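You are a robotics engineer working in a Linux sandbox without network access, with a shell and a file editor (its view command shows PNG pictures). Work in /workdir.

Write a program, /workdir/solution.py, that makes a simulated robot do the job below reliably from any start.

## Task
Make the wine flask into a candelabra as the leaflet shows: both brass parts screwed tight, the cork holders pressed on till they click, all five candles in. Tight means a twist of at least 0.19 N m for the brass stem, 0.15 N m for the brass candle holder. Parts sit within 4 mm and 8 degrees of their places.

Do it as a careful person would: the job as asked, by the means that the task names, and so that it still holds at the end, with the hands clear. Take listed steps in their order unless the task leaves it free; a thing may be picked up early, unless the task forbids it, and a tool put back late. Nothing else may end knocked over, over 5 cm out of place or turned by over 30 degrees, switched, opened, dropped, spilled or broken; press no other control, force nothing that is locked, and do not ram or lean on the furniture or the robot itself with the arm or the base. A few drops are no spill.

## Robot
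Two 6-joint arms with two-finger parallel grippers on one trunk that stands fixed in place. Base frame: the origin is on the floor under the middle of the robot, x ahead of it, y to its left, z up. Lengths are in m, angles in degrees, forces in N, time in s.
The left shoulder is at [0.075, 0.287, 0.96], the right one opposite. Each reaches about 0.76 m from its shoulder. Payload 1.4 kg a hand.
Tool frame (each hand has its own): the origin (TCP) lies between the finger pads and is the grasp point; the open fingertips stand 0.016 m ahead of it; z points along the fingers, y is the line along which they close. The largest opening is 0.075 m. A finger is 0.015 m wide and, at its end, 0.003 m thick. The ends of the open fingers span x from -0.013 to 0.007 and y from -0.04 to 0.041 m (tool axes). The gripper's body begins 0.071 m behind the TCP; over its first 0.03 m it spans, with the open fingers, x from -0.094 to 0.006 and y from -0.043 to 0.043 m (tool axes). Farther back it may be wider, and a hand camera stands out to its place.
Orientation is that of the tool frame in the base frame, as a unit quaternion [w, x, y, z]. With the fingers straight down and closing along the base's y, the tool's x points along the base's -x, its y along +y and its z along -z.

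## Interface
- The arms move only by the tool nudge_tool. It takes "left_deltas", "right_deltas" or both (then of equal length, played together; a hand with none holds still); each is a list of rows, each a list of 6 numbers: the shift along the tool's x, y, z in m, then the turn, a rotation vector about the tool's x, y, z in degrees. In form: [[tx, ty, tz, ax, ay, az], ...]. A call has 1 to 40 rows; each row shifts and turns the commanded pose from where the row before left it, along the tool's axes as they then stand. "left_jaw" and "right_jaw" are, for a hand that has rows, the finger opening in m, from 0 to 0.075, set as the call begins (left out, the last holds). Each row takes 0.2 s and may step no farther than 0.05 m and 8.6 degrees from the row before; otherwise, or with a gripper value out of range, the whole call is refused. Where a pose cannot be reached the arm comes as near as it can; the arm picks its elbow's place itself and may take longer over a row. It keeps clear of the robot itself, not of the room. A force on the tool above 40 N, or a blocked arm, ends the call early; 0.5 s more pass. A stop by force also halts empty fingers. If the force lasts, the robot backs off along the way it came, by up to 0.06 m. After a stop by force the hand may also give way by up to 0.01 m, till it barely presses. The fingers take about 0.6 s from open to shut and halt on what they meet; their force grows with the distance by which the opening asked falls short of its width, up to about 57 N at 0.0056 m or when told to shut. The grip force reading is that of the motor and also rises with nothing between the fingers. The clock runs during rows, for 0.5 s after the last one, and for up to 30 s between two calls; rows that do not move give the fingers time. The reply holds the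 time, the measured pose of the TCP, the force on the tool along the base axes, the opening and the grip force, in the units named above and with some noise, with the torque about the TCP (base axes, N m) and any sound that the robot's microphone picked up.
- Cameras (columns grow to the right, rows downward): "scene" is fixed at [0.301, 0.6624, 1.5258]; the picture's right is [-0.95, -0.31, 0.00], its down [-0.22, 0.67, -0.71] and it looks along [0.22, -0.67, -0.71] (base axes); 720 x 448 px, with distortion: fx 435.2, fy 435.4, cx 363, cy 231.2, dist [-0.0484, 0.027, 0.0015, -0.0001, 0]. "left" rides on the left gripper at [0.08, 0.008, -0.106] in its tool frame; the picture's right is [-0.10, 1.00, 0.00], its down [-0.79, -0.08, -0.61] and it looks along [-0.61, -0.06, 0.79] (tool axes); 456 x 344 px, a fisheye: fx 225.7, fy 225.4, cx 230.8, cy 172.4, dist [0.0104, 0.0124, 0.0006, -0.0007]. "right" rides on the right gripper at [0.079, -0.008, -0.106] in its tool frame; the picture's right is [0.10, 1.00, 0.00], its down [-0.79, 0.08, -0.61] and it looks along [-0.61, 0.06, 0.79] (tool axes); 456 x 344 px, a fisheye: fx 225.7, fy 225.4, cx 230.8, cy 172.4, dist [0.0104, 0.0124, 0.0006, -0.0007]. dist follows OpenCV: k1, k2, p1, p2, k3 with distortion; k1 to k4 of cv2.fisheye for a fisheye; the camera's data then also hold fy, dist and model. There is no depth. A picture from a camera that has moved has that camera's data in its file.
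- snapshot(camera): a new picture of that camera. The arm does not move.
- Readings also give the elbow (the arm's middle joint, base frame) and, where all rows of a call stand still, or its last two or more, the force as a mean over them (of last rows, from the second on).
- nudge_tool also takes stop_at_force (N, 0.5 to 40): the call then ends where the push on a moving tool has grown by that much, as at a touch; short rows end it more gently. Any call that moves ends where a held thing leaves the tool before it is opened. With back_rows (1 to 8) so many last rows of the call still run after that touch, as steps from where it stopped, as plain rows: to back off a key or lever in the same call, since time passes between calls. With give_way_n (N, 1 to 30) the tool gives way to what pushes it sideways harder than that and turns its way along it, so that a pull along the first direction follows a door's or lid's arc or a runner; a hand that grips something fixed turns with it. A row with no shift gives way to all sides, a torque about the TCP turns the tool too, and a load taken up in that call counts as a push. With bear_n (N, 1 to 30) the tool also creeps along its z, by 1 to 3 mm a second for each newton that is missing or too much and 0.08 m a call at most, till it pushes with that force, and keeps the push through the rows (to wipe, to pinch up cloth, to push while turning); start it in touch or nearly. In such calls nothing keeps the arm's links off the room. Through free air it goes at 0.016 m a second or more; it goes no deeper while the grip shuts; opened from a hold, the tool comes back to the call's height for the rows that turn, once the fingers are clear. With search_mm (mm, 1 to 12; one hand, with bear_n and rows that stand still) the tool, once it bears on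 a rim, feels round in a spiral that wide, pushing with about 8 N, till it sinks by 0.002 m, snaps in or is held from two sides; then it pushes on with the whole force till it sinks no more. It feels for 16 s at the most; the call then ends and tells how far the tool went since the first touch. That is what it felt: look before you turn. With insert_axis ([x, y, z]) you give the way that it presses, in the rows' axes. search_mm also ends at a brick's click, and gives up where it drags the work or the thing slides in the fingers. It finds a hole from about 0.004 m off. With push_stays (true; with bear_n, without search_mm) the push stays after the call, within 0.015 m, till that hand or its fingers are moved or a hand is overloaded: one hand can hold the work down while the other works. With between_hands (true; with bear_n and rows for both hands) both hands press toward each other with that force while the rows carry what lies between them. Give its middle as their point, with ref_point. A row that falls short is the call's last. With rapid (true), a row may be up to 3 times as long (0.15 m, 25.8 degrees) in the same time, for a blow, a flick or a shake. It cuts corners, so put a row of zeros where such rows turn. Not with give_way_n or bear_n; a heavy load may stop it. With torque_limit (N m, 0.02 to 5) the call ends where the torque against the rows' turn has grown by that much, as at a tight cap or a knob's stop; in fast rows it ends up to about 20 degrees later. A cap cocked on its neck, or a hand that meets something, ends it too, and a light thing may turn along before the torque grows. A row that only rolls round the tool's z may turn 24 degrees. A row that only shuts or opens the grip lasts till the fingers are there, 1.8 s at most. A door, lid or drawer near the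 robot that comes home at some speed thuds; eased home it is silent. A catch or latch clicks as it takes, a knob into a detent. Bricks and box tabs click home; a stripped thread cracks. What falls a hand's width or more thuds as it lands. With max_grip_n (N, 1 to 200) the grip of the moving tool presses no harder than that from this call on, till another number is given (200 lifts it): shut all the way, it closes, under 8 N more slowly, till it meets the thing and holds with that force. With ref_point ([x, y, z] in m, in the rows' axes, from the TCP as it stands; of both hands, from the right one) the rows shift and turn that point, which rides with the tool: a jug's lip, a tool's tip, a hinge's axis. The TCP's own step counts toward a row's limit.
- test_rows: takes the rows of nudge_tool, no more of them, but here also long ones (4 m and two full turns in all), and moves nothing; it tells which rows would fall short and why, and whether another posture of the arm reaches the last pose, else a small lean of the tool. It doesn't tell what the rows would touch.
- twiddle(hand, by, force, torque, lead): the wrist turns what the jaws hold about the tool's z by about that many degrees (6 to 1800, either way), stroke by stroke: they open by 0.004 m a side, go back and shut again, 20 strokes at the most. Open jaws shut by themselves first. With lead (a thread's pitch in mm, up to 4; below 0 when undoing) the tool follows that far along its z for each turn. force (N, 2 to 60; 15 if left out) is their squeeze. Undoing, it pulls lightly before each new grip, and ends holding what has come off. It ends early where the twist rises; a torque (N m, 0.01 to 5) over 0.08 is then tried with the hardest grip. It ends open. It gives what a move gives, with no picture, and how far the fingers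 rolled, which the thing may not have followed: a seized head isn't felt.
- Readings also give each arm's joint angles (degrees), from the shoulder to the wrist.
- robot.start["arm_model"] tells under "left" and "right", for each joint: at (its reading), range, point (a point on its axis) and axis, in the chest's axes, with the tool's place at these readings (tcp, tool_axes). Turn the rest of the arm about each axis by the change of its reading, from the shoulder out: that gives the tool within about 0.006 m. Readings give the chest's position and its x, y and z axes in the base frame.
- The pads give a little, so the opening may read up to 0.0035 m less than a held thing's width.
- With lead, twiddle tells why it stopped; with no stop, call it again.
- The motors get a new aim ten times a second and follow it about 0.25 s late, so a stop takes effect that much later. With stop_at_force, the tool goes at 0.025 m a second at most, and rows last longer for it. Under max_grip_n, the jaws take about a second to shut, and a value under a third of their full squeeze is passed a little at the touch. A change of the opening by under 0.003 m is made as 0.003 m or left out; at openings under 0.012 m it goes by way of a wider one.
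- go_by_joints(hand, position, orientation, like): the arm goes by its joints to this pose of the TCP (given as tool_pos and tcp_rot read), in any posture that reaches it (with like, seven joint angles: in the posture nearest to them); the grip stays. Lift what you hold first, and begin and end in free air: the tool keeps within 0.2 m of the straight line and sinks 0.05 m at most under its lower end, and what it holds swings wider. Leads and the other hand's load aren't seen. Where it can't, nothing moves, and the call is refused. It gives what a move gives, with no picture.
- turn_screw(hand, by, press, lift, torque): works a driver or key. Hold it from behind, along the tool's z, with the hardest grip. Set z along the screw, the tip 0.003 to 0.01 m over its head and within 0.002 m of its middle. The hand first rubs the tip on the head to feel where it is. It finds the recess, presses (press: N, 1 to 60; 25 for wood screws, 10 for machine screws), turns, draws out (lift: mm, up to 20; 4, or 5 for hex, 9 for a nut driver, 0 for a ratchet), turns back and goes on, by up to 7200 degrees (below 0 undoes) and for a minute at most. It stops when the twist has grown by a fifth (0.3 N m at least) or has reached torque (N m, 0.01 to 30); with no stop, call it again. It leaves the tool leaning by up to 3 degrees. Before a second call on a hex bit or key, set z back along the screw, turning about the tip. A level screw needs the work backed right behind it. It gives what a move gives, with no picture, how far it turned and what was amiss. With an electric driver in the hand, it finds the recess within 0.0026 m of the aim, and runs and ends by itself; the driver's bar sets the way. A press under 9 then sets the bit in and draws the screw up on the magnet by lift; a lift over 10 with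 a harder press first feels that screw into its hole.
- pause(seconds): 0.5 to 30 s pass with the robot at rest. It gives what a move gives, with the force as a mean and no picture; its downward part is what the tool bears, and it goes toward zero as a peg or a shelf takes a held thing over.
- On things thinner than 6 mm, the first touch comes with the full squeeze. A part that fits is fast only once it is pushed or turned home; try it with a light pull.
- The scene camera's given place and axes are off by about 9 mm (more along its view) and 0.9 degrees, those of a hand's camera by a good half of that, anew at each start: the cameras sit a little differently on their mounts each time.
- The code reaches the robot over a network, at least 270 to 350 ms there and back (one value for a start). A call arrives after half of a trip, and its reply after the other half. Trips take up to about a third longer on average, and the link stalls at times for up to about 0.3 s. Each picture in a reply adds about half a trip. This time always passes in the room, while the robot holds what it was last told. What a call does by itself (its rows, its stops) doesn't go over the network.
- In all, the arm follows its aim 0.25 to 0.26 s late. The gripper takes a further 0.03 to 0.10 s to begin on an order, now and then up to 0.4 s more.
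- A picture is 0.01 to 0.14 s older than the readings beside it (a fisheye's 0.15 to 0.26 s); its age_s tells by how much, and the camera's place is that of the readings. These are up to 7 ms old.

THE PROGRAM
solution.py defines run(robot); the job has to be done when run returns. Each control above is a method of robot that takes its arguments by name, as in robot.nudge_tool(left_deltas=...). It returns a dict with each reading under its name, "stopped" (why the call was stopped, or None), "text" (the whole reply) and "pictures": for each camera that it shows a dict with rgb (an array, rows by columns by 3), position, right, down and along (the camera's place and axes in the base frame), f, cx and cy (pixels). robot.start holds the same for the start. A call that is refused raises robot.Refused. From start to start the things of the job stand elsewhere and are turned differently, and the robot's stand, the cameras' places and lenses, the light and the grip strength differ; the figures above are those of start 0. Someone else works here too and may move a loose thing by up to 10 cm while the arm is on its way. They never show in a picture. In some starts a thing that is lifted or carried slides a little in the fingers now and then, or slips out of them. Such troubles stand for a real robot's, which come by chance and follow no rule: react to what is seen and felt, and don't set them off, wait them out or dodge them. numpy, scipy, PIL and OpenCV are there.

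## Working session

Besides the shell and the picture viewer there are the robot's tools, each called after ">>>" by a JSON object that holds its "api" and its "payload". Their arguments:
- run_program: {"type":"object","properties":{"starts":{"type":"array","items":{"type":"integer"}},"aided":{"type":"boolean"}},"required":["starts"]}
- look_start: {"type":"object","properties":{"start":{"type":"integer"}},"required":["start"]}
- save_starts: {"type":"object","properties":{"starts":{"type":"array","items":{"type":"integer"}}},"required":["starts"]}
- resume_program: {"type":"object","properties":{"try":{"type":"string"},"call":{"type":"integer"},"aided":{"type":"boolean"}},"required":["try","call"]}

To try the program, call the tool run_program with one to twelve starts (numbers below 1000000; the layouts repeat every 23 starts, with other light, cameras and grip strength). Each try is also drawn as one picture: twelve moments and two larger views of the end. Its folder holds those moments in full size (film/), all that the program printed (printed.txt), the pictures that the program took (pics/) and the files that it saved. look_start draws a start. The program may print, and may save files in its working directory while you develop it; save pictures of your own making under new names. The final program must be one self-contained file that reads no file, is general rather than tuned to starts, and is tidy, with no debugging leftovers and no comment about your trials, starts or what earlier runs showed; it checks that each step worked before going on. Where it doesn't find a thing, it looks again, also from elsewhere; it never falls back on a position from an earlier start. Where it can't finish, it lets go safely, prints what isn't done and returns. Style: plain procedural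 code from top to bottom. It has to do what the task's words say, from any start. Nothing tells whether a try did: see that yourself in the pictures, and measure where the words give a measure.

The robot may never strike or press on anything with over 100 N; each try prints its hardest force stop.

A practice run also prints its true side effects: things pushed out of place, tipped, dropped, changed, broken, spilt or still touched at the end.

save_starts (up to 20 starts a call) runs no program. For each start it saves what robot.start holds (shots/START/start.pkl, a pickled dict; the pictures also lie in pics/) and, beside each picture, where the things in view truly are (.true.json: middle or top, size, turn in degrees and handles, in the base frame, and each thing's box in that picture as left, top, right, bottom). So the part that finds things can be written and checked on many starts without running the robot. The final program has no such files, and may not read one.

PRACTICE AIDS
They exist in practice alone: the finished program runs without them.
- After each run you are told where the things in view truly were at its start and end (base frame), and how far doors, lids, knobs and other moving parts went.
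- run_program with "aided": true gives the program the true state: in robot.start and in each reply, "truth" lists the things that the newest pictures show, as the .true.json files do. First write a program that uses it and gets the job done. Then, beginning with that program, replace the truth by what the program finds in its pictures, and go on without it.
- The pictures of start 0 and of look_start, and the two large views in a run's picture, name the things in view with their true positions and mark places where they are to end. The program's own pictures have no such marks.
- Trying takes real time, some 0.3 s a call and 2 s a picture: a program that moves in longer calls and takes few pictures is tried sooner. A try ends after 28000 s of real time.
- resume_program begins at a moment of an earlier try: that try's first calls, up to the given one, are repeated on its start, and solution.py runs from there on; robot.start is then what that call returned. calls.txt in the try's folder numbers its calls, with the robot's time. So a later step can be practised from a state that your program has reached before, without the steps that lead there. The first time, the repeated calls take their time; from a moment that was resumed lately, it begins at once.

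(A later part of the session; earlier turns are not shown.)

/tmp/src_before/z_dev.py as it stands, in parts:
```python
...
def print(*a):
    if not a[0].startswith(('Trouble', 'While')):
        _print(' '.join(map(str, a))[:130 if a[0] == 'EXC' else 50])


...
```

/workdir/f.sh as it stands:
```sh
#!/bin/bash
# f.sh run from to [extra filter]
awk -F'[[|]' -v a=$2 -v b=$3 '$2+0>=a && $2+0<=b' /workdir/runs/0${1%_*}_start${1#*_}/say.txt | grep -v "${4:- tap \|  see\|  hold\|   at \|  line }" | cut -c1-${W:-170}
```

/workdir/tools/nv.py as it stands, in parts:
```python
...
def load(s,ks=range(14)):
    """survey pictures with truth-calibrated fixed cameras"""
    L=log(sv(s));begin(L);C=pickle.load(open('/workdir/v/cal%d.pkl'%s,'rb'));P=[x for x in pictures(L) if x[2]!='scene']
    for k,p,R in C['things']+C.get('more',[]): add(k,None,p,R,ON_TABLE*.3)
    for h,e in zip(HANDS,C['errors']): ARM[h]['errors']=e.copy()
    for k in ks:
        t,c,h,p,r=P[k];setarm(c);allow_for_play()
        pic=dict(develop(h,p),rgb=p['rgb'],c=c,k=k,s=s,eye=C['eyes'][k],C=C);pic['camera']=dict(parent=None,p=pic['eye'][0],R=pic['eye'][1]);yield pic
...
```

```bash
cd /workdir && cat src/z_dev.py; cat tools/fc.py; cat tools/nv.py; cat fd.sh; ls tools
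```

```text
# ================================================================ development harness
import pickle as _pickle, time as _time, traceback as _tb, types as _types, zlib as _zlib, os as _os
np.set_printoptions(precision=2, suppress=True, linewidth=250, legacy='1.25')
_LOG = []
_OUT = []
_NOTES = []
_JPG = {}
_WANT = set()
_DEV = dict(calls=0, pics=0, kept={}, t=0, extra=[])
_RESUME = None
_LIMIT = 5000


def say(*a):
    if a[0] in ('TROUBLE', 'CLEARING', '  no click') or (a[0] == '  DIP' and a[2] > 0):
        _WANT.update(range(_DEV['pics'] - 24, _DEV['pics'] + 10))
    _OUT.append('[%d|%d] ' % (_DEV['calls'], _DEV['pics']) + ' '.join(('%.2f' % x if isinstance(x, float) else str(x)) for x in a))


def keep():
    job = dict({k: v for k, v in JOB.items() if k != 'robot'}, steps=len(STEPS) - len(JOB['steps']))
    forms = [t.pop('form') for t in THINGS]
    _DEV['kept'][_DEV['calls']] = _zlib.compress(_pickle.dumps((ARM, job, THINGS)), 1)
    for t, f in zip(THINGS, forms):
        t['form'] = f
    _OUT.append('[%d] kept' % _DEV['calls']) if False else None


def note(picture, thing, fit):
    if 'pixels' in fit:
        _NOTES.append(dict({k: fit[k] for k in ('score', 'colour', 'shown', 'surprise', 'good', 'change', 'p', 'R') if k in fit}, pic=_DEV['pics'],
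                           kind=(thing or fit)['kind'], pixels=(fit['pixels'] * 32).astype(np.int16)))


def resume(robot):
    if not _RESUME:
        return False
    q = np.delete(robot.start['left_joint angles'], 2), np.delete(robot.start['right_joint angles'], 2)
    for folder, call, *step in _RESUME:
        arm, job, things = _pickle.loads(_zlib.decompress(_pickle.load(open('/workdir/runs/%s/kept.pkl' % folder, 'rb'))[call]))
        if abs(arm['left']['read'] - q[0]).max() + abs(arm['right']['read'] - q[1]).max() < 2:
            break
    else:
        raise ValueError('no such state')
    ARM.update(arm)
    JOB.update(job, robot=robot, clicks=0)
    JOB['steps'] = STEPS[(step or [job.get('steps')])[0]:]
    for a in ARM.values():
        a.setdefault('joints', a['read'])
        a['load'] = a['load'] * UP
    THINGS[:] = things
    for t in THINGS:
        t['form'] = SHAPES[t['kind']]
    _DEV['calls'] = call
    return True


_run = run
_print = print


def print(*a):
    if not a[0].startswith(('Trouble', 'While')):
        _print(' '.join(map(str, a))[:130 if a[0] == 'EXC' else 50])


def run(robot):
    cv2.setNumThreads(1)
    proxy = _types.SimpleNamespace(start=robot.start, Refused=robot.Refused)

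    def slim(r):
        return dict(r, pictures={c: {k: v for k, v in p.items() if k != 'rgb'} for c, p in r.get('pictures', {}).items()})
    _LOG.append(('start', {}, slim(robot.start)))

    def wrapped(name):
        def call(**k):
            if _os.path.exists('/workdir/v/STOP') or _time.time() - t0 > _LIMIT:
                raise KeyboardInterrupt('stopped from outside')
            try:
                r = getattr(robot, name)(**k)
            except robot.Refused as e:
                say('REFUSED', name, str(e)[:150])
                raise
            _DEV['calls'] += 1
            _DEV['t'] = r.get('t')
            state = {h: {key: np.copy(a.get(key, a['read'])) for key in ('command', 'read', 'errors', 'opening', 'joints', 'bias', 'friction')} for h, a in ARM.items()}
            entry = dict(arm=state, call=_DEV['calls'])
            if name == 'snapshot':
                _DEV['pics'] += 1
                _JPG[_DEV['pics']] = cv2.imencode('.jpg', np.uint8(r['pictures'][k['camera']]['rgb'])[..., ::-1], [cv2.IMWRITE_JPEG_QUALITY, 95, cv2.IMWRITE_JPEG_SAMPLING_FACTOR, cv2.IMWRITE_JPEG_SAMPLING_FACTOR_444])[1]
                if len(JOB['steps']) <= 6:
                    _WANT.add(_DEV['pics'])
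                things = [dict({k: t[k] for k in ('number', 'kind', 'p', 'R', 'at', 'mounted')}, parent=t['parent']['number'] if isinstance(t['parent'], dict) else t['parent']) for t in THINGS]
                entry.update(pic=_DEV['pics'], things=_pickle.dumps((things, {h: (a['camera']['p'], a['camera']['R']) for h, a in ARM.items()})))
            _LOG.append((name, entry, slim(r)))
            extra = [x for x in r.get('text', '').split('\n') if not x.startswith(('t:', 'left_', 'right_', 'chest', 'left joints', 'right joints'))]
            if extra and name != 'snapshot':
                say('TEXT', str(extra)[:300])
            return r
        return call
    for name in ('nudge_tool', 'snapshot', 'pause', 'test_rows', 'twiddle', 'go_by_joints'):
        setattr(proxy, name, wrapped(name))
    t0 = _time.time()
    try:
        _run(proxy)
    except (Exception, KeyboardInterrupt):
        say(_tb.format_exc())
        print('EXC', _tb.format_exc()[-120:])
    finally:
        keep()
        say('real', _time.time() - t0, 'cpu', _time.process_time(), 'robot', _DEV['t'])
        print('calls', _DEV['calls'], 'steps left', len(JOB['steps']))
        _pickle.dump(_LOG, open('log.pkl', 'wb'))
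        _pickle.dump({n: _JPG[n] for n in sorted(_WANT & set(_JPG))[:420]}, open('jpg.pkl', 'wb'))
        _pickle.dump(_NOTES, open('notes.pkl', 'wb'))
        _pickle.dump(_DEV['kept'], open('kept.pkl', 'wb'))
        open('say.txt', 'w').write('\n'.join(_OUT) + '\n')
from nv import *
import re,w
def cases(n):
    out=[]
    for d in sorted(glob.glob('runs/0%s_*'%n)):
        cur=None
        for s in open(d+'/say.txt'):
            m=re.match(r'\[(\d+)\|(\d+)\] (.*)',s)
            if not m: continue
            c,p,t=m.groups();x=t.split()
            if t.startswith('TOSS'): cur=dict(d=d,run='%s_%s'%(n,d[-3:]),kind=x[1],call=int(c),pic=int(p),tr=[])
            elif cur and t.startswith('TROUBLE'): cur['tr'].append(t)
            elif cur and t.startswith('RESULT'):
                cur.update(end=int(p),endcall=int(c),ok='FAILED' not in t and (float(x[-3])<20 or cur['kind']=='bead' or float(x[-2])>60));out.append(cur);cur=None
    return out
_L={}
def rlog(run):
    if run not in _L:
        _L.clear();L=log(run);_L[run]=(L,{c['pic']:(c,r) for t,c,r in L[1:] if 'pic' in c},w.images(rundir(run))[0])
    return _L[run]
def scene_at(run,k):
    """picture k with the state that the program had just before it"""
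    L,P,get=rlog(run);c,r=P[k];state(run,c['call'])
    things,cams=pickle.loads(c['things'])
    for h in HANDS:
        a=c['arm'][h];ARM[h].update({key:a[key].copy() for key in('joints','read','command','errors')},opening=float(a['opening']),held=None)
        ARM[h]['camera'].update(p=cams[h][0],R=cams[h][1]);ARM[h]['fingers']['form']=fingers(round(ARM[h]['opening'],1))
    old={t['number']:t for t in THINGS};by={t['number']:t for t in things};n=max(t['at'].stop for t in things)
    if n>len(JOB['spread']):
        m=len(JOB['spread']);JOB['spread']=np.pad(JOB['spread'],(0,n-m));JOB['spread'][m:,m:]=np.diag(np.tile((2*ON_TABLE)**2,(n-m)//6))
    for t in things:
        o=old.get(t['number'],{});t.update(form=SHAPES[t['kind']],belief=o.get('belief',1),tints=o.get('tints',[]),parent=by.get(t['parent'],t['parent']))
        if t['parent'] in HANDS: ARM[t['parent']]['held']=t
    THINGS[:]=things
    h,p=list(r['pictures'].items())[0];pic=develop(h,dict(p,rgb=get(k)));pic.update(rgb=get(k),k=k,s=run[-3:]);return pic
def fallen_truth(case,k=None):
    L,P,get=rlog(case['run'])
    mine=lambda r:[x for x in r.get('truth') or [] if TRUE_NAMES.get(x['name'])==case['kind']]
    things=pickle.loads(P[case['pic']+1][0]['things'])[0]
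    before=[x['centre'] for t,c,r in L[:case['call']+1] for x in mine(r)]+[[0,0,0]]
    for j in range(k or case['pic']+1,max(P)+1):
        for x in mine(P[j][1]):
            if norm(np.array(before)-x['centre']).min()>0.012: return x
def crop(pic,point,size=200,half=75,text=''):
    eye=pose(pic['camera']);c=project(pic,eye,point);sc=size/2/(half*225/norm(point-eye[0]))
    M=np.array([[sc,0,size/2-sc*c[0]],[0,sc,size/2-sc*c[1]]]);im=cv2.warpAffine((255*(pic['rgb']/255)**.75).astype(np.uint8),M,(size,size),flags=cv2.INTER_CUBIC)[::-1,::-1].copy()
    for i,t in enumerate(text.split('\n')): cv2.putText(im,t,(2,11+12*i),0,.4,(255,255,255),2);cv2.putText(im,t,(2,11+12*i),0,.4,(0,0,200))
    return im
def best_pic(case,point):
    L,P,get=rlog(case['run']);best=[]
    for k in range(case['pic']+1,case['end']+1):
        p=list(P[k][1]['pictures'].values())[0];v=point-np.array(p['position'])*1e3
        best.append((norm(v)+3000*max(0,.72-unit(v)@p['along'])+2000*max(0,unit(v)@p['down']+.05)+1000*max(0,.6+unit(v)[2]),k))
    return min(best)[1]
if __name__=='__main__':
    T=[]
    for case in cases(sys.argv[1]):
        if case['ok']: continue
        x=fallen_truth(case)
        if not x: print(case['run'],case['kind'],case['pic'],'no truth');continue
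        c=np.array(x['centre'])*1e3;k=best_pic(case,c)
        T.append(crop(scene_at(case['run'],k),c,230,130 if case['kind'] in WOODEN else 75,'%s %s pic%d %s\n%s t%d'%(case['run'][3:],case['kind'],k,' '.join((case['tr'] or ['wrong way'])[-1].split()[-2:]),c.astype(int),x['tilt'])))
    sheet(T,7)
import sys,pickle,glob,time,numpy as np,cv2,types,copy
sys.path.insert(0,'/workdir/tools')
from sheet import sheet,rundir
np.set_printoptions(precision=2,suppress=True,linewidth=200)
NOTES=[]
import traceback as _tb
def note(picture,thing,fit): NOTES.append((picture,thing,dict(fit,kind=thing['kind']) if thing else fit))
def say(*a): print(*a)
def tag(*a): pass
def keep(): pass
for f in sorted(glob.glob('/workdir/src/[a-y]_*.py')): exec(compile(open(f).read(),f,'exec'))
def log(run):
    L=pickle.load(open(rundir(run)+'/log.pkl','rb'))
    for h in HANDS:
        f=glob.glob(rundir(run)+'/pics/000_%s.png'%h);L[0][2]['pictures'][h].setdefault('rgb',cv2.imread(f[0])[...,::-1] if f else np.zeros((9,9,3)))
    return L
def pictures(L): return [(t,c,cam,p,r) for t,c,r in L[1:] for cam,p in r.get('pictures',{}).items()]
def setarm(c):
    for h in HANDS:
        a=c['arm'][h]
        if 'read' in ARM[h] and abs(ARM[h]['read']-a['read']).max()>0.02: ARM[h]['moved']=True
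        ARM[h].update(joints=a.get('joints',a['read']-BACKLASH*np.tanh(1.6*(a['command']-a['read'])/FRICTION)).copy(),read=a['read'].copy(),command=a['command'].copy(),opening=float(a['opening']))
def begin(L):
    THINGS.clear();JOB.clear();NOTES.clear()
    for h in HANDS: ARM[h]=dict(errors=np.zeros(29),friction=FRICTION.copy(),bias=np.zeros(6),load=0*UP,held=None)
    take_readings(L[0][2])
    for h in HANDS: ARM[h]['command']=ARM[h]['read'].copy()
    begin_scene(L[0][2]['pictures'])
def draw(rgb,fits,sc=2,crop=None,g=0.8):
    im=cv2.resize((255*(rgb/255)**g).astype(np.uint8),None,fx=sc,fy=sc,interpolation=cv2.INTER_CUBIC)
    for f in fits:
        if 'pixels' not in f: continue
        col=(0,255,255) if f.get('good') else (255,0,0) if 'good' in f else (255,255,0)
        u=(f['pixels']+.5)*sc-.5
        for x,y in u.round().astype(int): im[y,x]=col
        x,y=u.mean(0).astype(int);cv2.putText(im,'%s %.0f %.0f'%(f['kind'],100*f['score'],100*f['colour']),(int(x)-30,int(u[:,1].min())-3),0,.4,col)
    return im if crop is None else im[int(crop[1]*sc):int(crop[3]*sc),int(crop[0]*sc):int(crop[2]*sc)]
TRUE_NAMES={'copper drip pan':'pan','wooden bead':'bead','dark arm':'dark','pale arm':'pale','tin drip dish':'dish','red candle':'red','white candle':'white','brass stem':'stem','brass candle holder':'holder','cork candle holder':'cork'}
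def truths(L):
    T={}
    for t,c,r in L:
        for x in r.get('truth') or []:
            if x['name'] in TRUE_NAMES: T[(TRUE_NAMES[x['name']],)+tuple(x['centre'])]=x
    return [(k[0],np.array(k[1:])*1e3,x) for k,x in T.items()]
def replay(run,order=None):
    L=log(run);begin(L);P=[x for x in pictures(L) if x[2]!='scene'];out=[]
    for k in order or [4,3,0,1,2,5,6,11,10,7,8,9,12,13]:
        t,c,h,p,r=P[k];setarm(c);allow_for_play();pic=develop(h,p);pic['rgb']=p['rgb'];pic['c']=c;study(pic);pic['eye']=pose(pic['camera']);out.append(pic)
    return L,out
from scipy.spatial import cKDTree
def shape_jac(fit,eye,forms,d):
    """d(normal offset)/d(theta) from pairs of perturbed forms"""
    cols=[];X=fit['points'];Jt=fit['J'][:,:3]
    P0,D0=outline(forms[0],fit['p'],fit['R'],eye);D=unit(D0[cKDTree(P0).query(X)[1]])
    for pair in forms[1:]:
        v=[]
        for f in pair:
            P,Dn=outline(f,fit['p'],fit['R'],eye);Dn=unit(Dn);dd,i=cKDTree(np.c_[P,6*Dn]).query(np.c_[X,6*D]);e=P[i]-X;t=unit(Dn[i]+D);e-=t*(e*t).sum(1)[:,None]
            v.append(np.where(norm(e)<3*d,(e*Jt).sum(1),0))
        cols.append((v[0]-v[1])/(2*d))
    return np.array(cols).T
def variants(f,th,d): return [f(th)]+[(f(th+d*e),f(th-d*e)) for e in np.eye(len(th))]
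def sv(s): return '%d_%d'%(28 if s<12 else 29,s)
def load(s,ks=range(14)):
    """survey pictures with truth-calibrated fixed cameras"""
    L=log(sv(s));begin(L);C=pickle.load(open('/workdir/v/cal%d.pkl'%s,'rb'));P=[x for x in pictures(L) if x[2]!='scene']
    for k,p,R in C['things']+C.get('more',[]): add(k,None,p,R,ON_TABLE*.3)
    for h,e in zip(HANDS,C['errors']): ARM[h]['errors']=e.copy()
    for k in ks:
        t,c,h,p,r=P[k];setarm(c);allow_for_play()
        pic=dict(develop(h,p),rgb=p['rgb'],c=c,k=k,s=s,eye=C['eyes'][k],C=C);pic['camera']=dict(parent=None,p=pic['eye'][0],R=pic['eye'][1]);yield pic
def zoom(pic,f,size=150,mark=True,text=None):
    lo,hi=f['pixels'].min(0),f['pixels'].max(0);c=(lo+hi)/2;sc=size/((hi-lo).max()+12)
    M=np.array([[sc,0,size/2-sc*c[0]],[0,sc,size/2-sc*c[1]]]);im=cv2.warpAffine((255*(pic['rgb']/255)**.75).astype(np.uint8),M,(size,size),flags=cv2.INTER_CUBIC)
    if mark:
        for x,y in ((f['pixels']-c)*sc+size/2).round().astype(int): im[y,x]=(0,255,255)
    cv2.putText(im,text or '%s.%s %.0f %.0f'%(pic.get('s',''),pic['k'],100*f['score'],100*f['colour']),(2,10),0,.38,(0,0,255));return im
import zlib
def state(run,call):
    K=pickle.load(open(rundir(run)+'/kept.pkl','rb'));call=max(k for k in K if k<=call);a,j,t=pickle.loads(zlib.decompress(K[call]))
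    ARM.update(a);JOB.clear();JOB.update(j);THINGS[:]=t
    for t in THINGS: t['form']=SHAPES[t['kind']]
    for a in ARM.values(): a['white']=np.float32(a.get('white',[150,140,135]));a.setdefault('cast',a['white']/a['white'][1])
    return call
def chartpic():
    im=np.dstack([JOB['leaflet']==0,JOB['bare'],JOB['clutter']==0]).astype(np.uint8)*150+np.uint8(JOB['inside']>0)[...,None]*60
    im[clearance(GRID+10*UP,THINGS)<3]=255
    return cv2.resize(im[::-1,::-1],None,fx=1.3,fy=1.3)
#!/bin/bash
cd /workdir; ./py tools/fd.py $1 "($2) and n%2" > /tmp/c1.txt 2>&1 & ./py tools/fd.py $1 "($2) and not n%2" > /tmp/c2.txt 2>&1; wait; cat /tmp/c1.txt /tmp/c2.txt | sed -e 's/np.float64//g; s/array//g' | sort -k2,2 -k1,1 | cut -c1-${W:-260}
an1.py
an2.py
an3.py
an4.py
an5.py
ba.py
calib.py
calls.py
cover.py
ct.py
d1.py
d2.py
d3.py
d4.py
d5.py
d6.py
d7.py
dr.py
dry.py
dv.py
ed.py
end.py
fc.py
fd.py
fine.py
fitfinger.py
fitshape.py
g1.py
geo.py
j.py
kk.py
lint.py
nv.py
ortho.py
ov.py
q.py
rp.py
rs.py
rsc.py
s1.py
s2.py
s3.py
s4.py
s5.py
s6.py
s7.py
s8.py
s9.py
sh.py
sheet.py
side.py
st.py
tab.py
tr.py
tw.py
vis0.py
w.py
wb.py
```

```bash
cd /workdir && W=200 ./f.sh 52_212 0 400 " tap " | tail -70; cat tools/w.py | head -60
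```

```text
[167|43]   hold r 0.58 4 False [ 3.7  0.1 18.6] [-0.5   0.01 -0.87]
[169|44]   hold r 0.54 4 False [ 3.5  0.1 19. ] [-0.5   0.   -0.87]
[174|45] fetch flask right [ 416. -155.  841.] pitch 25.00
[178|46]   at 50 [ 0.1 -0.6 50. ] moved [-0.2  0.   0. ]
[180|47]   at 20 [ 0.4 -0.4 22. ] moved [-0.  0.  0.]
[182|48]   at 0.30 [1.1 0.  1.8] moved [-0.  0.  0.]
[184|48]   got 31.30 [ 0.1 -0.5  1.6]
[186|49]   hold r 0.72 1 False [ 71.    0.8 163.9] [-0.42 -0.   -0.91]
[186|49] put flask [400. -10. 740.]
[188|50]   hold r 0.71 0 False [ 70.9   0.9 163.8] [-0.42 -0.   -0.91]
[190|51]   hold r 0.72 0 False [ 70.8   0.9 163.9] [-0.42 -0.   -0.91]
[198|52] TROUBLE the flask is not where it was put 
[205|52]   watch right 9.24 354.00 True
[253|63] TROUBLE the flask was not found 
[257|63]   watch right 9.26 357.00 True
[261|64]   watch left 8.23 280.00 True
[309|75] TROUBLE the flask was not found 
[313|75]   watch right 9.16 356.00 True
[317|76]   watch left 8.10 271.00 True
[365|87] TROUBLE the flask was not found 
[369|87] RESULT FAILED set_flask ()
[369|87] STEP seed
[369|87] TROUBLE list index out of range Traceback (most recent call last):
  File "solution.py", line 2251, in attempt
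    action(*arguments)
    ~~~~~~^^^^^^^^^^^^
  File "solution.py", line 2268, in seed
    DICE = np.random.default_rng(int(abs(every('flask')[0]['p'][1]) * 1000))
                                         ~~~~~~~~~~~~~~^^^
IndexError: list index out of range

[373|87]   watch right 9.21 357.00 True
[377|88]   watch left 8.11 264.00 True
[381|89] TROUBLE list index out of range Traceback (most recent call last):
  File "solution.py", line 2251, in attempt
    action(*arguments)
    ~~~~~~^^^^^^^^^^^^
  File "solution.py", line 2268, in seed
    DICE = np.random.default_rng(int(abs(every('flask')[0]['p'][1]) * 1000))
                                         ~~~~~~~~~~~~~~^^^
IndexError: list index out of range

[385|89]   watch right 9.24 357.00 True
[389|90]   watch left 8.21 257.00 True
[393|91] TROUBLE list index out of range Traceback (most recent call last):
  File "solution.py", line 2251, in attempt
    action(*arguments)
    ~~~~~~^^^^^^^^^^^^
  File "solution.py", line 2268, in seed
    DICE = np.random.default_rng(int(abs(every('flask')[0]['p'][1]) * 1000))
                                         ~~~~~~~~~~~~~~^^^
IndexError: list index out of range

[397|91]   watch right 9.21 359.00 True
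  File "solution.py", line 2251, in attempt
    action(*arguments)
    ~~~~~~^^^^^^^^^^^^
  File "solution.py", line 2268, in seed
    DICE = np.random.default_rng(int(abs(every('flask')[0]['p'][1]) * 1000))
                                         ~~~~~~~~~~~~~~^^^
IndexError: list index out of range

  File "solution.py", line 2251, in attempt
    action(*arguments)
    ~~~~~~^^^^^^^^^^^^
  File "solution.py", line 2268, in seed
    DICE = np.random.default_rng(int(abs(every('flask')[0]['p'][1]) * 1000))
                                         ~~~~~~~~~~~~~~^^^
IndexError: list index out of range

# w.py run pics scale cols [crop]: pictures with their fits
import sys,pickle,glob,numpy as np,cv2
from sheet import sheet,rundir
def files(d):
    fs=sorted(glob.glob(d+'/pics/*.png'),key=lambda f:int(f.split('/')[-1].split('_')[0]));n=sum(t=='snapshot' for t,c,r in pickle.load(open(d+'/log.pkl','rb')))
    return [None]+fs[len(fs)-n:]
def images(d):
    import os
    cams=[None]+[list(r['pictures'])[0] for t,c,r in pickle.load(open(d+'/log.pkl','rb')) if t=='snapshot']
    if len(glob.glob(d+'/pics/*.png'))>=len(cams)-1:
        F=files(d);return lambda k:cv2.imread(F[k])[...,::-1],cams
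    J=pickle.load(open(d+'/jpg.pkl','rb'));return lambda k:cv2.imdecode(J[k],1)[...,::-1],cams
if __name__=='__main__':
    ims=[];sc=float(sys.argv[2]);crop=eval(sys.argv[4]) if len(sys.argv)>4 else None
    for item in sys.argv[1].split():
        run,ks=item.split(':');d=rundir(run);get,cams=images(d);N=pickle.load(open(d+'/notes.pkl','rb'))
        for k in eval('['+ks+']'):
            im=cv2.resize((255*(get(abs(k))/255)**.75).astype(np.uint8),None,fx=sc,fy=sc,interpolation=cv2.INTER_CUBIC)
            for f in N:
                if f['pic']!=k or f['kind']=='fingers' or('good' not in f and f['score']<.5): continue
                col=(0,255,255) if f.get('good') else (255,0,0) if 'good' in f else (255,255,0);u=(f['pixels']/32+.5)*sc-.5
                for x,y in u.round().astype(int): im[y,x]=col
                cv2.putText(im,'%s %.0f %.0f'%(f['kind'],100*f['score'],f['surprise']),(int(u[:,0].max())+3,int(u[:,1].mean())),0,.4,col)
            if crop: im=im[int(crop[1]*sc):int(crop[3]*sc),int(crop[0]*sc):int(crop[2]*sc)].copy()
            cv2.putText(im,'%s %d %s'%(run,abs(k),cams[abs(k)][0]),(2,11),0,.4,(255,255,0));ims.append(im)
    sheet(ims,int(sys.argv[3]))
```

```bash
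cd /workdir && ./py tools/w.py "52_212:51,52,53,54,58,59,63,75,76" 1 3; python3 - <<'E'
import pickle
N=pickle.load(open('/workdir/runs/052_start212/notes.pkl','rb'))
for f in N:
    if f['kind']=='flask': print(f['pic'],*['%s %.2f'%(k,f[k]) for k in('score','colour','shown','surprise')],f.get('good'),f['p'].round())
E
```

```text
1 score 0.49 colour 0.87 shown 1.00 surprise 1.18 None [ 386. -130.  740.]
2 score 0.66 colour 0.89 shown 1.00 surprise 7.77 None [ 420. -150.  741.]
2 score 0.79 colour 0.84 shown 1.00 surprise 1.16 True [ 420. -149.  739.]
5 score 0.87 colour 0.78 shown 0.34 surprise 3.63 False [ 427. -154.  738.]
6 score 0.75 colour 0.92 shown 1.00 surprise 1.69 True [ 417. -138.  737.]
7 score 0.76 colour 0.92 shown 1.00 surprise 1.01 True [ 419. -155.  739.]
8 score 0.79 colour 0.87 shown 1.00 surprise 2.36 True [ 415. -158.  737.]
9 score 0.69 colour 0.90 shown 0.60 surprise 1.61 True [ 415. -158.  739.]
10 score 0.65 colour 0.92 shown 0.68 surprise 2.64 True [ 417. -154.  739.]
11 score 0.72 colour 0.43 shown 0.47 surprise 13.78 True [ 418. -165.  736.]
12 score 0.73 colour 0.17 shown 0.33 surprise 7.81 False [ 418. -161.  744.]
13 score 0.75 colour 1.00 shown 0.31 surprise 0.48 False [ 415. -156.  740.]
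18 score 0.78 colour 0.61 shown 0.56 surprise 0.59 True [ 416. -157.  741.]
19 score 0.72 colour 1.00 shown 0.37 surprise 0.47 False [ 415. -156.  739.]
20 score 0.76 colour 1.00 shown 0.33 surprise 0.24 False [ 416. -156.  740.]
29 score 0.68 colour 1.00 shown 0.12 surprise 0.77 False [ 415. -154.  741.]
30 score 0.60 colour 1.00 shown 0.19 surprise 2.73 False [ 416. -154.  741.]
31 score 0.63 colour 1.00 shown 0.18 surprise 5.22 False [ 416. -154.  742.]
32 score 0.21 colour 0.25 shown 0.15 surprise 1.60 False [ 416. -157.  738.]
33 score 0.74 colour 0.84 shown 0.99 surprise 2.01 True [ 415. -153.  739.]
35 score 0.82 colour 1.00 shown 0.48 surprise 0.99 True [ 417. -155.  741.]
37 score 0.70 colour 0.79 shown 0.66 surprise 9.10 True [ 418. -160.  741.]
39 score 0.49 colour 0.00 shown 0.31 surprise 15.20 False [ 408. -160.  734.]
40 score 0.72 colour 1.00 shown 0.30 surprise 1.36 False [ 416. -155.  741.]
41 score 0.68 colour 1.00 shown 0.29 surprise 1.81 False [ 416. -154.  740.]
43 score 0.69 colour 0.42 shown 0.98 surprise 2.89 True [ 415. -153.  740.]
44 score 0.62 colour 0.35 shown 0.62 surprise 2.03 True [ 416. -156.  741.]
45 score 0.67 colour 0.43 shown 0.85 surprise 0.65 True [ 416. -155.  740.]
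46 score 0.72 colour 0.84 shown 0.99 surprise 3.82 True [ 416. -155.  740.]
47 score 0.70 colour 0.87 shown 0.87 surprise 3.83 True [ 417. -155.  740.]
48 score 0.69 colour 0.84 shown 0.82 surprise 1.06 True [ 416. -155.  740.]
49 score 0.72 colour 0.79 shown 0.81 surprise 0.74 True [ 412. -158.  750.]
50 score 0.71 colour 0.71 shown 0.81 surprise 0.38 True [394. -12. 759.]
51 score 0.72 colour 0.74 shown 0.81 surprise 0.50 True [402.  -6. 755.]
52 score 0.30 colour 0.68 shown 0.87 surprise 3.17 False [395.  -8. 739.]
54 score 0.32 colour 0.73 shown 0.84 surprise 12.34 None [370.  15. 737.]
54 score 0.40 colour 0.91 shown 0.80 surprise 1.07 None [391. -11. 744.]
55 score 0.37 colour 0.79 shown 1.00 surprise 0.71 None [398. -15. 743.]
56 score 0.24 colour 0.32 shown 1.00 surprise 1.04 None [322. 158. 741.]
56 score 0.50 colour 0.78 shown 0.85 surprise 7.80 None [401. -18. 744.]
58 score 0.24 colour 1.00 shown 0.32 surprise 8.48 None [369.  -4. 753.]
59 score 0.49 colour 0.83 shown 0.79 surprise 5.54 None [392.  -8. 748.]
60 score 0.36 colour 0.79 shown 1.00 surprise 1.41 None [392. -11. 736.]
61 score 0.37 colour 0.74 shown 0.97 surprise 1.51 None [392. -13. 741.]
63 score 0.38 colour 0.97 shown 0.64 surprise 1.71 None [393. -11. 746.]
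66 score 0.28 colour 0.76 shown 0.87 surprise 11.82 None [369.  19. 735.]
66 score 0.33 colour 0.97 shown 0.84 surprise 1.63 None [390. -10. 731.]
67 score 0.38 colour 0.79 shown 1.00 surprise 2.23 None [401. -20. 739.]
68 score 0.25 colour 0.34 shown 1.00 surprise 0.78 None [320. 159. 741.]
68 score 0.42 colour 0.81 shown 0.83 surprise 1.14 None [383.  -9. 737.]
70 score 0.28 colour 0.83 shown 0.32 surprise 9.87 None [369.  -2. 753.]
71 score 0.46 colour 0.93 shown 0.77 surprise 9.34 None [394.  -4. 748.]
72 score 0.37 colour 0.74 shown 1.00 surprise 1.42 None [391. -13. 737.]
73 score 0.40 colour 0.71 shown 0.93 surprise 2.73 None [392. -13. 745.]
75 score 0.31 colour 0.96 shown 0.63 surprise 1.73 None [396. -17. 741.]
78 score 0.35 colour 0.78 shown 0.85 surprise 12.02 None [369.  16. 739.]
78 score 0.36 colour 0.97 shown 0.83 surprise 2.04 None [390. -10. 730.]
79 score 0.32 colour 0.79 shown 1.00 surprise 0.30 None [398. -15. 740.]
80 score 0.29 colour 0.32 shown 1.00 surprise 0.61 None [322. 159. 742.]
80 score 0.39 colour 0.81 shown 0.85 surprise 0.77 None [382. -11. 737.]
82 score 0.27 colour 1.00 shown 0.35 surprise 8.10 None [374.  -5. 751.]
83 score 0.48 colour 0.97 shown 0.81 surprise 4.02 None [391. -11. 749.]
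84 score 0.40 colour 0.74 shown 1.00 surprise 2.03 None [398.  -2. 740.]
85 score 0.37 colour 0.74 shown 0.96 surprise 1.13 None [392. -11. 741.]
87 score 0.40 colour 0.96 shown 0.63 surprise 1.75 None [394.  -9. 747.]
92 score 0.27 colour 0.14 shown 0.83 surprise 11.67 None [ 366. -119.  752.]
92 score 0.56 colour 0.71 shown 0.58 surprise 6.29 None [383. -16. 741.]
93 score 0.25 colour 0.47 shown 0.59 surprise 0.26 None [ 145. -396.  738.]
93 score 0.37 colour 0.81 shown 0.52 surprise 2.58 None [369.  -1. 747.]
94 score 0.29 colour 0.19 shown 0.63 surprise 12.83 None [ 359. -119.  754.]
94 score 0.54 colour 0.56 shown 0.51 surprise 15.57 None [384. -39. 766.]
95 score 0.50 colour 0.89 shown 1.00 surprise 18.73 None [413.  -6. 742.]
```

View /workdir/v/a.png

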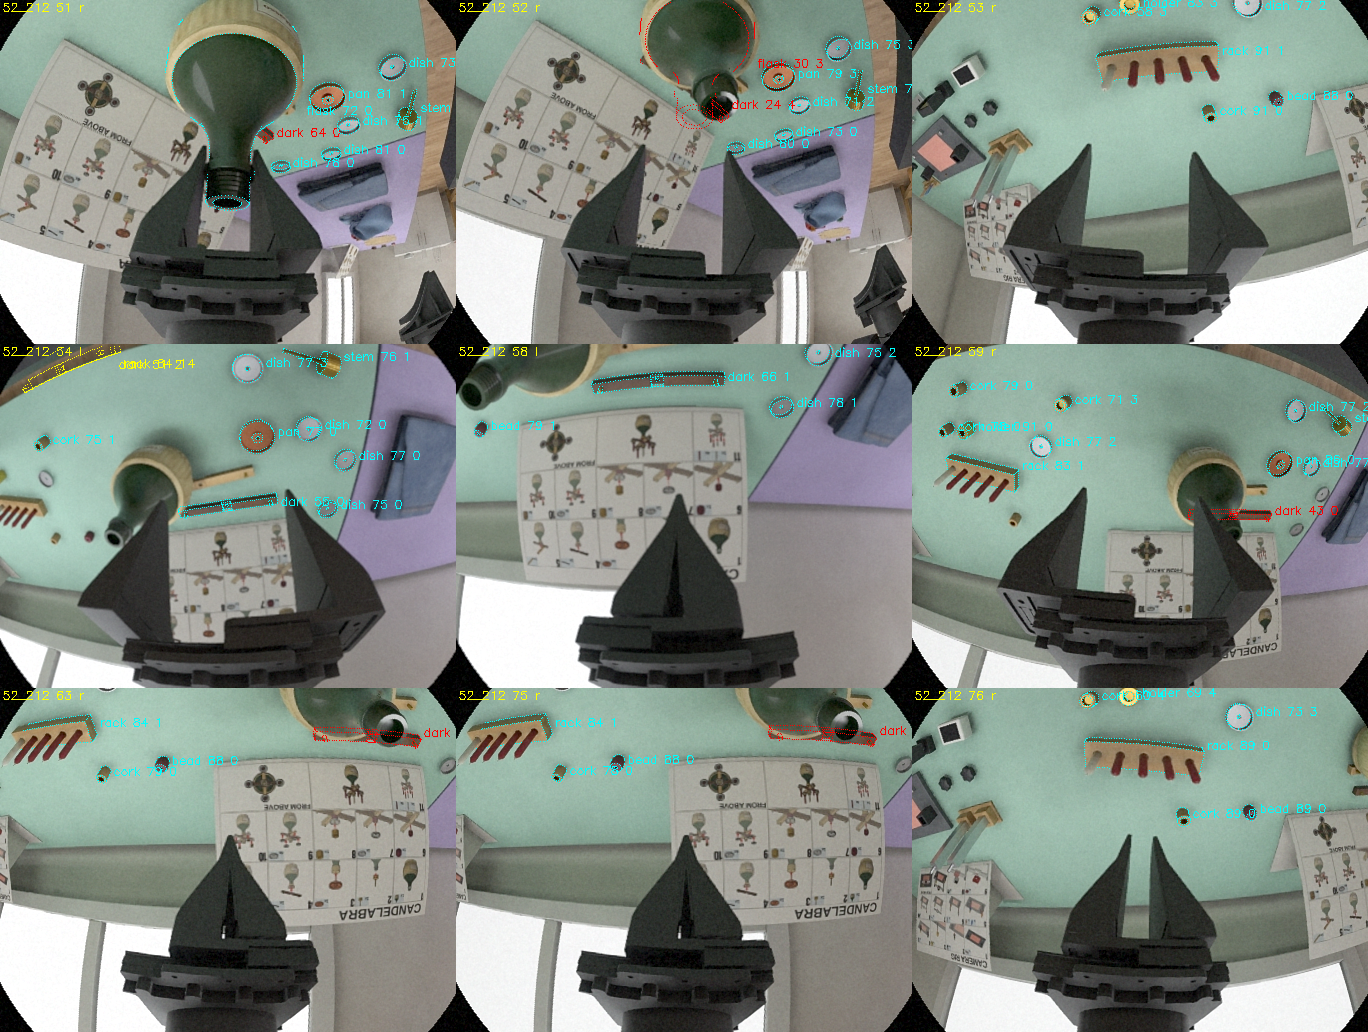

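```bash
cd /workdir && W=200 ./f.sh 52_212 0 190 " tap \|hold\|   at" | tail -50; python3 - <<'E'
import pickle
N=pickle.load(open('/workdir/runs/052_start212/notes.pkl','rb'))
for f in N:
    if f['kind']=='pale' and f['pic']<53 and (f['score']>.45 or 'good' in f): print(f['pic'],*['%s %.2f'%(k,f[k]) for k in('score','colour','shown','surprise')],f.get('good'),f['p'].round())
E
```

```text
[148|37] search ['pale'] [300. 140. 740.]
[148|37]   watch left 3.06 172.00 True
[152|38] site [400. -10. 740.] from [ 416. -155.  740.]
[152|38] shift dish 11.03 12
[152|38] fetch dish right [262. -95. 744.] pitch 30.00
[162|41]   got 42.60 [ 0.2 -0.3  0.1]
[164|42] put dish [ 375. -305.  740.]
[174|45] fetch flask right [ 416. -155.  841.] pitch 25.00
[184|48]   got 31.30 [ 0.1 -0.5  1.6]
[186|49] put flask [400. -10. 740.]
  File "solution.py", line 2251, in attempt
    action(*arguments)
    ~~~~~~^^^^^^^^^^^^
  File "solution.py", line 2268, in seed
    DICE = np.random.default_rng(int(abs(every('flask')[0]['p'][1]) * 1000))
                                         ~~~~~~~~~~~~~~^^^
IndexError: list index out of range

  File "solution.py", line 2251, in attempt
    action(*arguments)
    ~~~~~~^^^^^^^^^^^^
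  File "solution.py", line 2268, in seed
    DICE = np.random.default_rng(int(abs(every('flask')[0]['p'][1]) * 1000))
                                         ~~~~~~~~~~~~~~^^^
IndexError: list index out of range

  File "solution.py", line 2251, in attempt
    action(*arguments)
    ~~~~~~^^^^^^^^^^^^
  File "solution.py", line 2268, in seed
    DICE = np.random.default_rng(int(abs(every('flask')[0]['p'][1]) * 1000))
                                         ~~~~~~~~~~~~~~^^^
IndexError: list index out of range

  File "solution.py", line 2251, in attempt
    action(*arguments)
    ~~~~~~^^^^^^^^^^^^
  File "solution.py", line 2268, in seed
    DICE = np.random.default_rng(int(abs(every('flask')[0]['p'][1]) * 1000))
                                         ~~~~~~~~~~~~~~^^^
IndexError: list index out of range

  File "solution.py", line 2251, in attempt
    action(*arguments)
    ~~~~~~^^^^^^^^^^^^
  File "solution.py", line 2268, in seed
    DICE = np.random.default_rng(int(abs(every('flask')[0]['p'][1]) * 1000))
                                         ~~~~~~~~~~~~~~^^^
IndexError: list index out of range

1 score 0.72 colour 1.00 shown 1.00 surprise 2.42 None [413. 112. 730.]
1 score 0.71 colour 1.00 shown 1.00 surprise 1.84 True [412. 112. 730.]
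2 score 0.74 colour 0.97 shown 1.00 surprise 2.33 True [439. 111. 741.]
2 score 0.48 colour 1.00 shown 1.00 surprise 13.53 None [ 177. -101.  739.]
3 score 0.74 colour 1.00 shown 1.00 surprise 1.82 True [439. 112. 741.]
3 score 0.56 colour 1.00 shown 0.86 surprise 3.25 None [181.  38. 738.]
4 score 0.74 colour 1.00 shown 0.28 surprise 0.90 False [437. 112. 739.]
5 score 0.77 colour 0.89 shown 0.50 surprise 0.88 True [439. 111. 739.]
6 score 0.75 colour 0.93 shown 1.00 surprise 0.99 True [435. 106. 741.]
7 score 0.73 colour 0.97 shown 1.00 surprise 0.45 True [436. 106. 740.]
10 score 0.74 colour 0.93 shown 0.73 surprise 0.34 True [434. 106. 739.]
11 score 0.73 colour 0.92 shown 0.90 surprise 3.96 True [435. 106. 740.]
12 score 0.76 colour 0.97 shown 0.71 surprise 2.44 True [436. 106. 740.]
13 score 0.76 colour 0.96 shown 0.64 surprise 2.42 True [436. 106. 740.]
18 score 0.75 colour 0.92 shown 0.38 surprise 2.55 False [436. 106. 740.]
19 score 0.75 colour 0.73 shown 0.36 surprise 2.32 False [436. 106. 740.]
20 score 0.75 colour 0.50 shown 0.32 surprise 2.22 False [437. 105. 740.]
22 score 0.79 colour 1.00 shown 0.44 surprise 1.83 True [435. 108. 739.]
23 score 0.74 colour 1.00 shown 0.39 surprise 1.15 False [435. 106. 740.]
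24 score 0.80 colour 1.00 shown 0.45 surprise 1.64 True [435. 108. 739.]
25 score 0.77 colour 0.88 shown 1.00 surprise 4.26 True [435. 108. 739.]
26 score 0.69 colour 0.97 shown 1.00 surprise 3.14 True [435. 107. 740.]
27 score 0.75 colour 0.97 shown 0.96 surprise 1.41 True [435. 107. 740.]
32 score 0.41 colour 0.68 shown 0.83 surprise 14.27 False [429.  80. 740.]
33 score 0.69 colour 0.97 shown 0.64 surprise 1.42 None [434.  41. 737.]
35 score 0.54 colour 0.93 shown 0.64 surprise 6.44 None [434.  31. 744.]
36 score 0.80 colour 0.89 shown 0.58 surprise 4.95 None [433.  39. 741.]
38 score 0.59 colour 0.92 shown 0.48 surprise 0.28 None [438.   0. 738.]
```

```bash
cd /workdir && grep -v " tap \|hold" runs/052_start212/say.txt | awk -F'[[|]' '$2+0>50 && $2+0<160' | cut -c1-150; ./py tools/w.py "52_212:32,33,34,35,36,37,38,44,46" 1 3
```

```text
[54|11]   at 50 [ 1.   2.3 51.2] moved [ 1.   0.2 -0. ]
[56|12]   at 20 [-0.7  0.1 20.3] moved [ 0.2  0.3 -0. ]
[58|13]   at 0.30 [-0.3  1.   1. ] moved [-0.   0.1  0. ]
[59|13]   got 41.50 [-0.4  1.   0.4]
[61|14] put dish [530. 315. 740.]
[71|17] shift dish 9.93 12
[71|17] fetch dish left [365. -44. 745.] pitch 35.00
[75|18]   at 50 [-1.3  1.5 49.9] moved [ 0.1  0.4 -0. ]
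[77|19]   at 20 [-0.6 -0.3 20.6] moved [ 0.1  0.  -0. ]
[79|20]   at 0.30 [ 0.8 -0.6  1.5] moved [ 0.1 -0.1 -0. ]
[80|20]   got 41.80 [ 0.8  0.4 -0.4]
[82|21] put dish [410. 330. 740.]
[92|24] shift bead 8.74 12
[92|24] fetch bead right [276.  30. 752.] pitch 40.00
[98|25]   at 50 [ 5.5 -1.7 49.6] moved [-0.3 -0.3  0. ]
[100|26]   at 20 [ 0.7 -0.9 20.3] moved [-0.1 -0.  -0. ]
[102|27]   at 0.30 [-1.4 -1.8 -0.4] moved [-0.1 -0.  -0. ]
[105|27]   got 23.60 [-0.  -0.4  0.4]
[107|28] put bead [ 555. -270.  740.]
[117|31] shift pale 10.29 12
[117|31] fetch pale right [434. 107. 753.] pitch 30.00
[122|32] TROUBLE the pale arm is not where it was 
[128|32]   watch right 4.86 245.00 True
[132|33]   watch right 3.94 175.00 True
[136|34] search ['pale'] [430. 140. 740.]
[136|34]   watch left 3.06 171.00 True
[140|35] search ['pale'] [425. 230. 740.]
[140|35]   watch left 3.09 172.00 True
[144|36] search ['pale'] [455. -15. 740.]
[144|36]   watch right 3.11 170.00 True
[148|37] search ['pale'] [300. 140. 740.]
[148|37]   watch left 3.06 172.00 True
[152|38] site [400. -10. 740.] from [ 416. -155.  740.]
[152|38] shift dish 11.03 12
[152|38] fetch dish right [262. -95. 744.] pitch 30.00
[156|39]   at 50 [ 0.   0.4 48.5] moved [ 0. -0. -0.]
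[158|40]   at 20 [-0.1 -0.3 19.4] moved [-0.  0. -0.]
```

View /workdir/v/a.png

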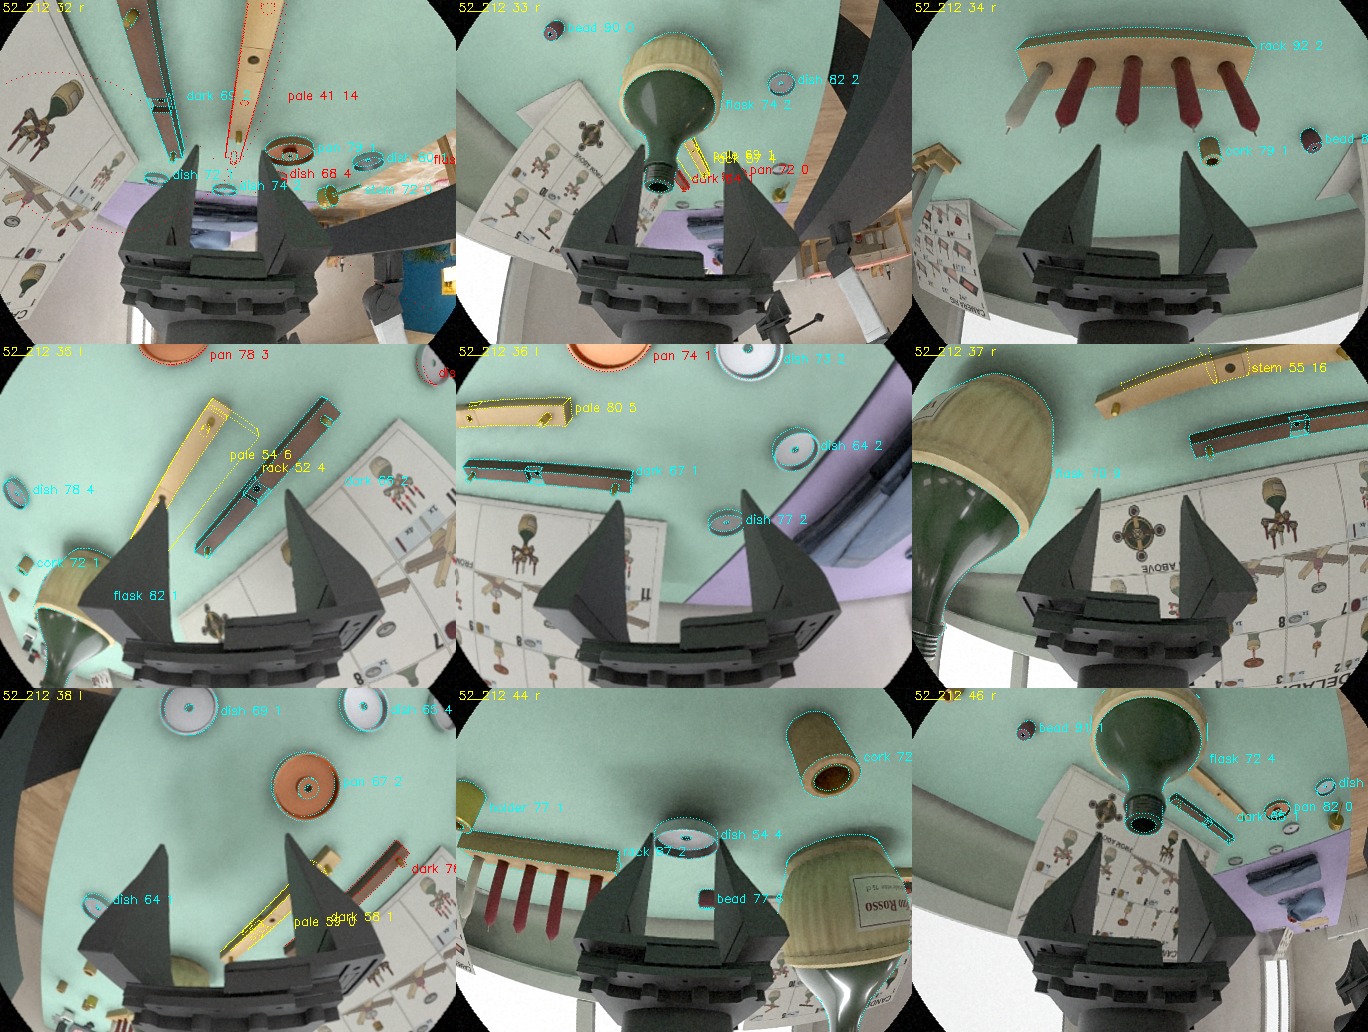

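```bash
cd /workdir && cat tools/fd.py tools/ed.py; ls -lt tools /tmp/*.py | head -20; grep -h ENDS runs/052*/say.txt | wc -l
```

```text
from fc import *
import nv
nv.say=lambda *a:None
V=len(sys.argv)>3
for n,case in enumerate(cases(sys.argv[1])):
    if not eval(sys.argv[2]): continue
    x=fallen_truth(case)
    if not x: continue
    c=np.array(x['centre'])*1e3;L,P,get=rlog(case['run']);out=[];false=[]
    for k in range(case['pic']+1,min(case['end'],case['pic']+17)+1):
        if k>case['pic']+1 and any(t['kind']==case['kind'] and not t['mounted'] for t in pickle.loads(P[k][0]['things'])[0]): break
        pic=scene_at(case['run'],k);JOB['fallen']={case['kind']};before=list(THINGS);NOTES.clear();t0=time.time()
        study(pic);eye=pose(pic['camera'])
        new=[t for t in THINGS if not any(t is b for b in before)]
        hit=[t for t in new if t['kind']==case['kind'] and norm(middle(t)-c)<35]
        false+=[(k,t['kind'],middle(t).round(),tilt(t).round()) for t in new if t not in hit]
        vis=in_sight(pic,eye,c[None]+3*UP,blockers(pic['hand'],*new))[0] and norm(c-eye[0])<450
        if hit: out.append('%d:t%.0f,z%+.0f,s%.1f'%(k,tilt(hit[0]),middle(hit[0])[2]-c[2],JOB['spread'].diagonal()[hit[0]['at']][2]**.5))
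        elif vis:
            F=[f for _,t,f in NOTES if t is None and f['kind']==case['kind'] and 'p' in f and norm(f['p']+f['R']@SHAPES[f['kind']]['middle']-c)<60]
            out.append('%d:-'%k+''.join('(%.0f,%.0f,%.0f)'%(100*f['score'],100*f['colour'],100*f['shown']) for f in F[:1]))
    print(case['run'],case['kind'],'t%d'%x['tilt'],' '.join(out),false or '',flush=True)
def sub(f,a,b,n=None):
    import glob
    f=glob.glob('/workdir/src/%s_*'%f)[0] if len(f)==1 else f
    s=open(f).read();assert a in s,(f,a);assert n is not None or s.count(a)==1,(f,a,s.count(a));open(f,'w').write(s.replace(a,b))
def fun(f,name,new):
    import glob,re
    f=glob.glob('/workdir/src/%s_*'%f)[0];s=open(f).read()
    m=re.search(r'^def %s\(.*?(?=^\S|\Z)'%name,s,re.S|re.M);assert m,name
    open(f,'w').write(s[:m.start()]+(new.strip('\n')+'\n\n\n' if new else '')+s[m.end():])
-rw-r--r-- 1 agent agent 1892 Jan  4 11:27 /tmp/e.py
-rw-r--r-- 1 agent agent 1350 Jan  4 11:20 /tmp/a.py
-rw-r--r-- 1 agent agent  512 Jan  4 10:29 /tmp/m.py
-rw-r--r-- 1 agent agent  801 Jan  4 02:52 /tmp/reach.py
-rw-r--r-- 1 agent agent  593 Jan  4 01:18 /tmp/t5.py
-rw-r--r-- 1 agent agent 1261 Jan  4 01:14 /tmp/t4.py
-rw-r--r-- 1 agent agent  655 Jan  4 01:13 /tmp/t3.py
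-rw-r--r-- 1 agent agent  298 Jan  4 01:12 /tmp/t2.py
-rw-r--r-- 1 agent agent  366 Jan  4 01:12 /tmp/t.py
-rw-r--r-- 1 agent agent  397 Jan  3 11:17 /tmp/x.py
-rw-r--r-- 1 agent agent  667 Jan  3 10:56 /tmp/d6.py
-rw-r--r-- 1 agent agent 2140 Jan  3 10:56 /tmp/rrt.py
-rw-r--r-- 1 agent agent  507 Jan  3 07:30 /tmp/r.py

tools:
total 252
-rw-r--r-- 1 agent agent 1964 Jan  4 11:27 cover.py
-rw-r--r-- 1 agent agent 1486 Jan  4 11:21 fd.py
-rw-r--r-- 1 agent agent 3781 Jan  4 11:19 fc.py
-rw-r--r-- 1 agent agent 1127 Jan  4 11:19 dr.py
338
```

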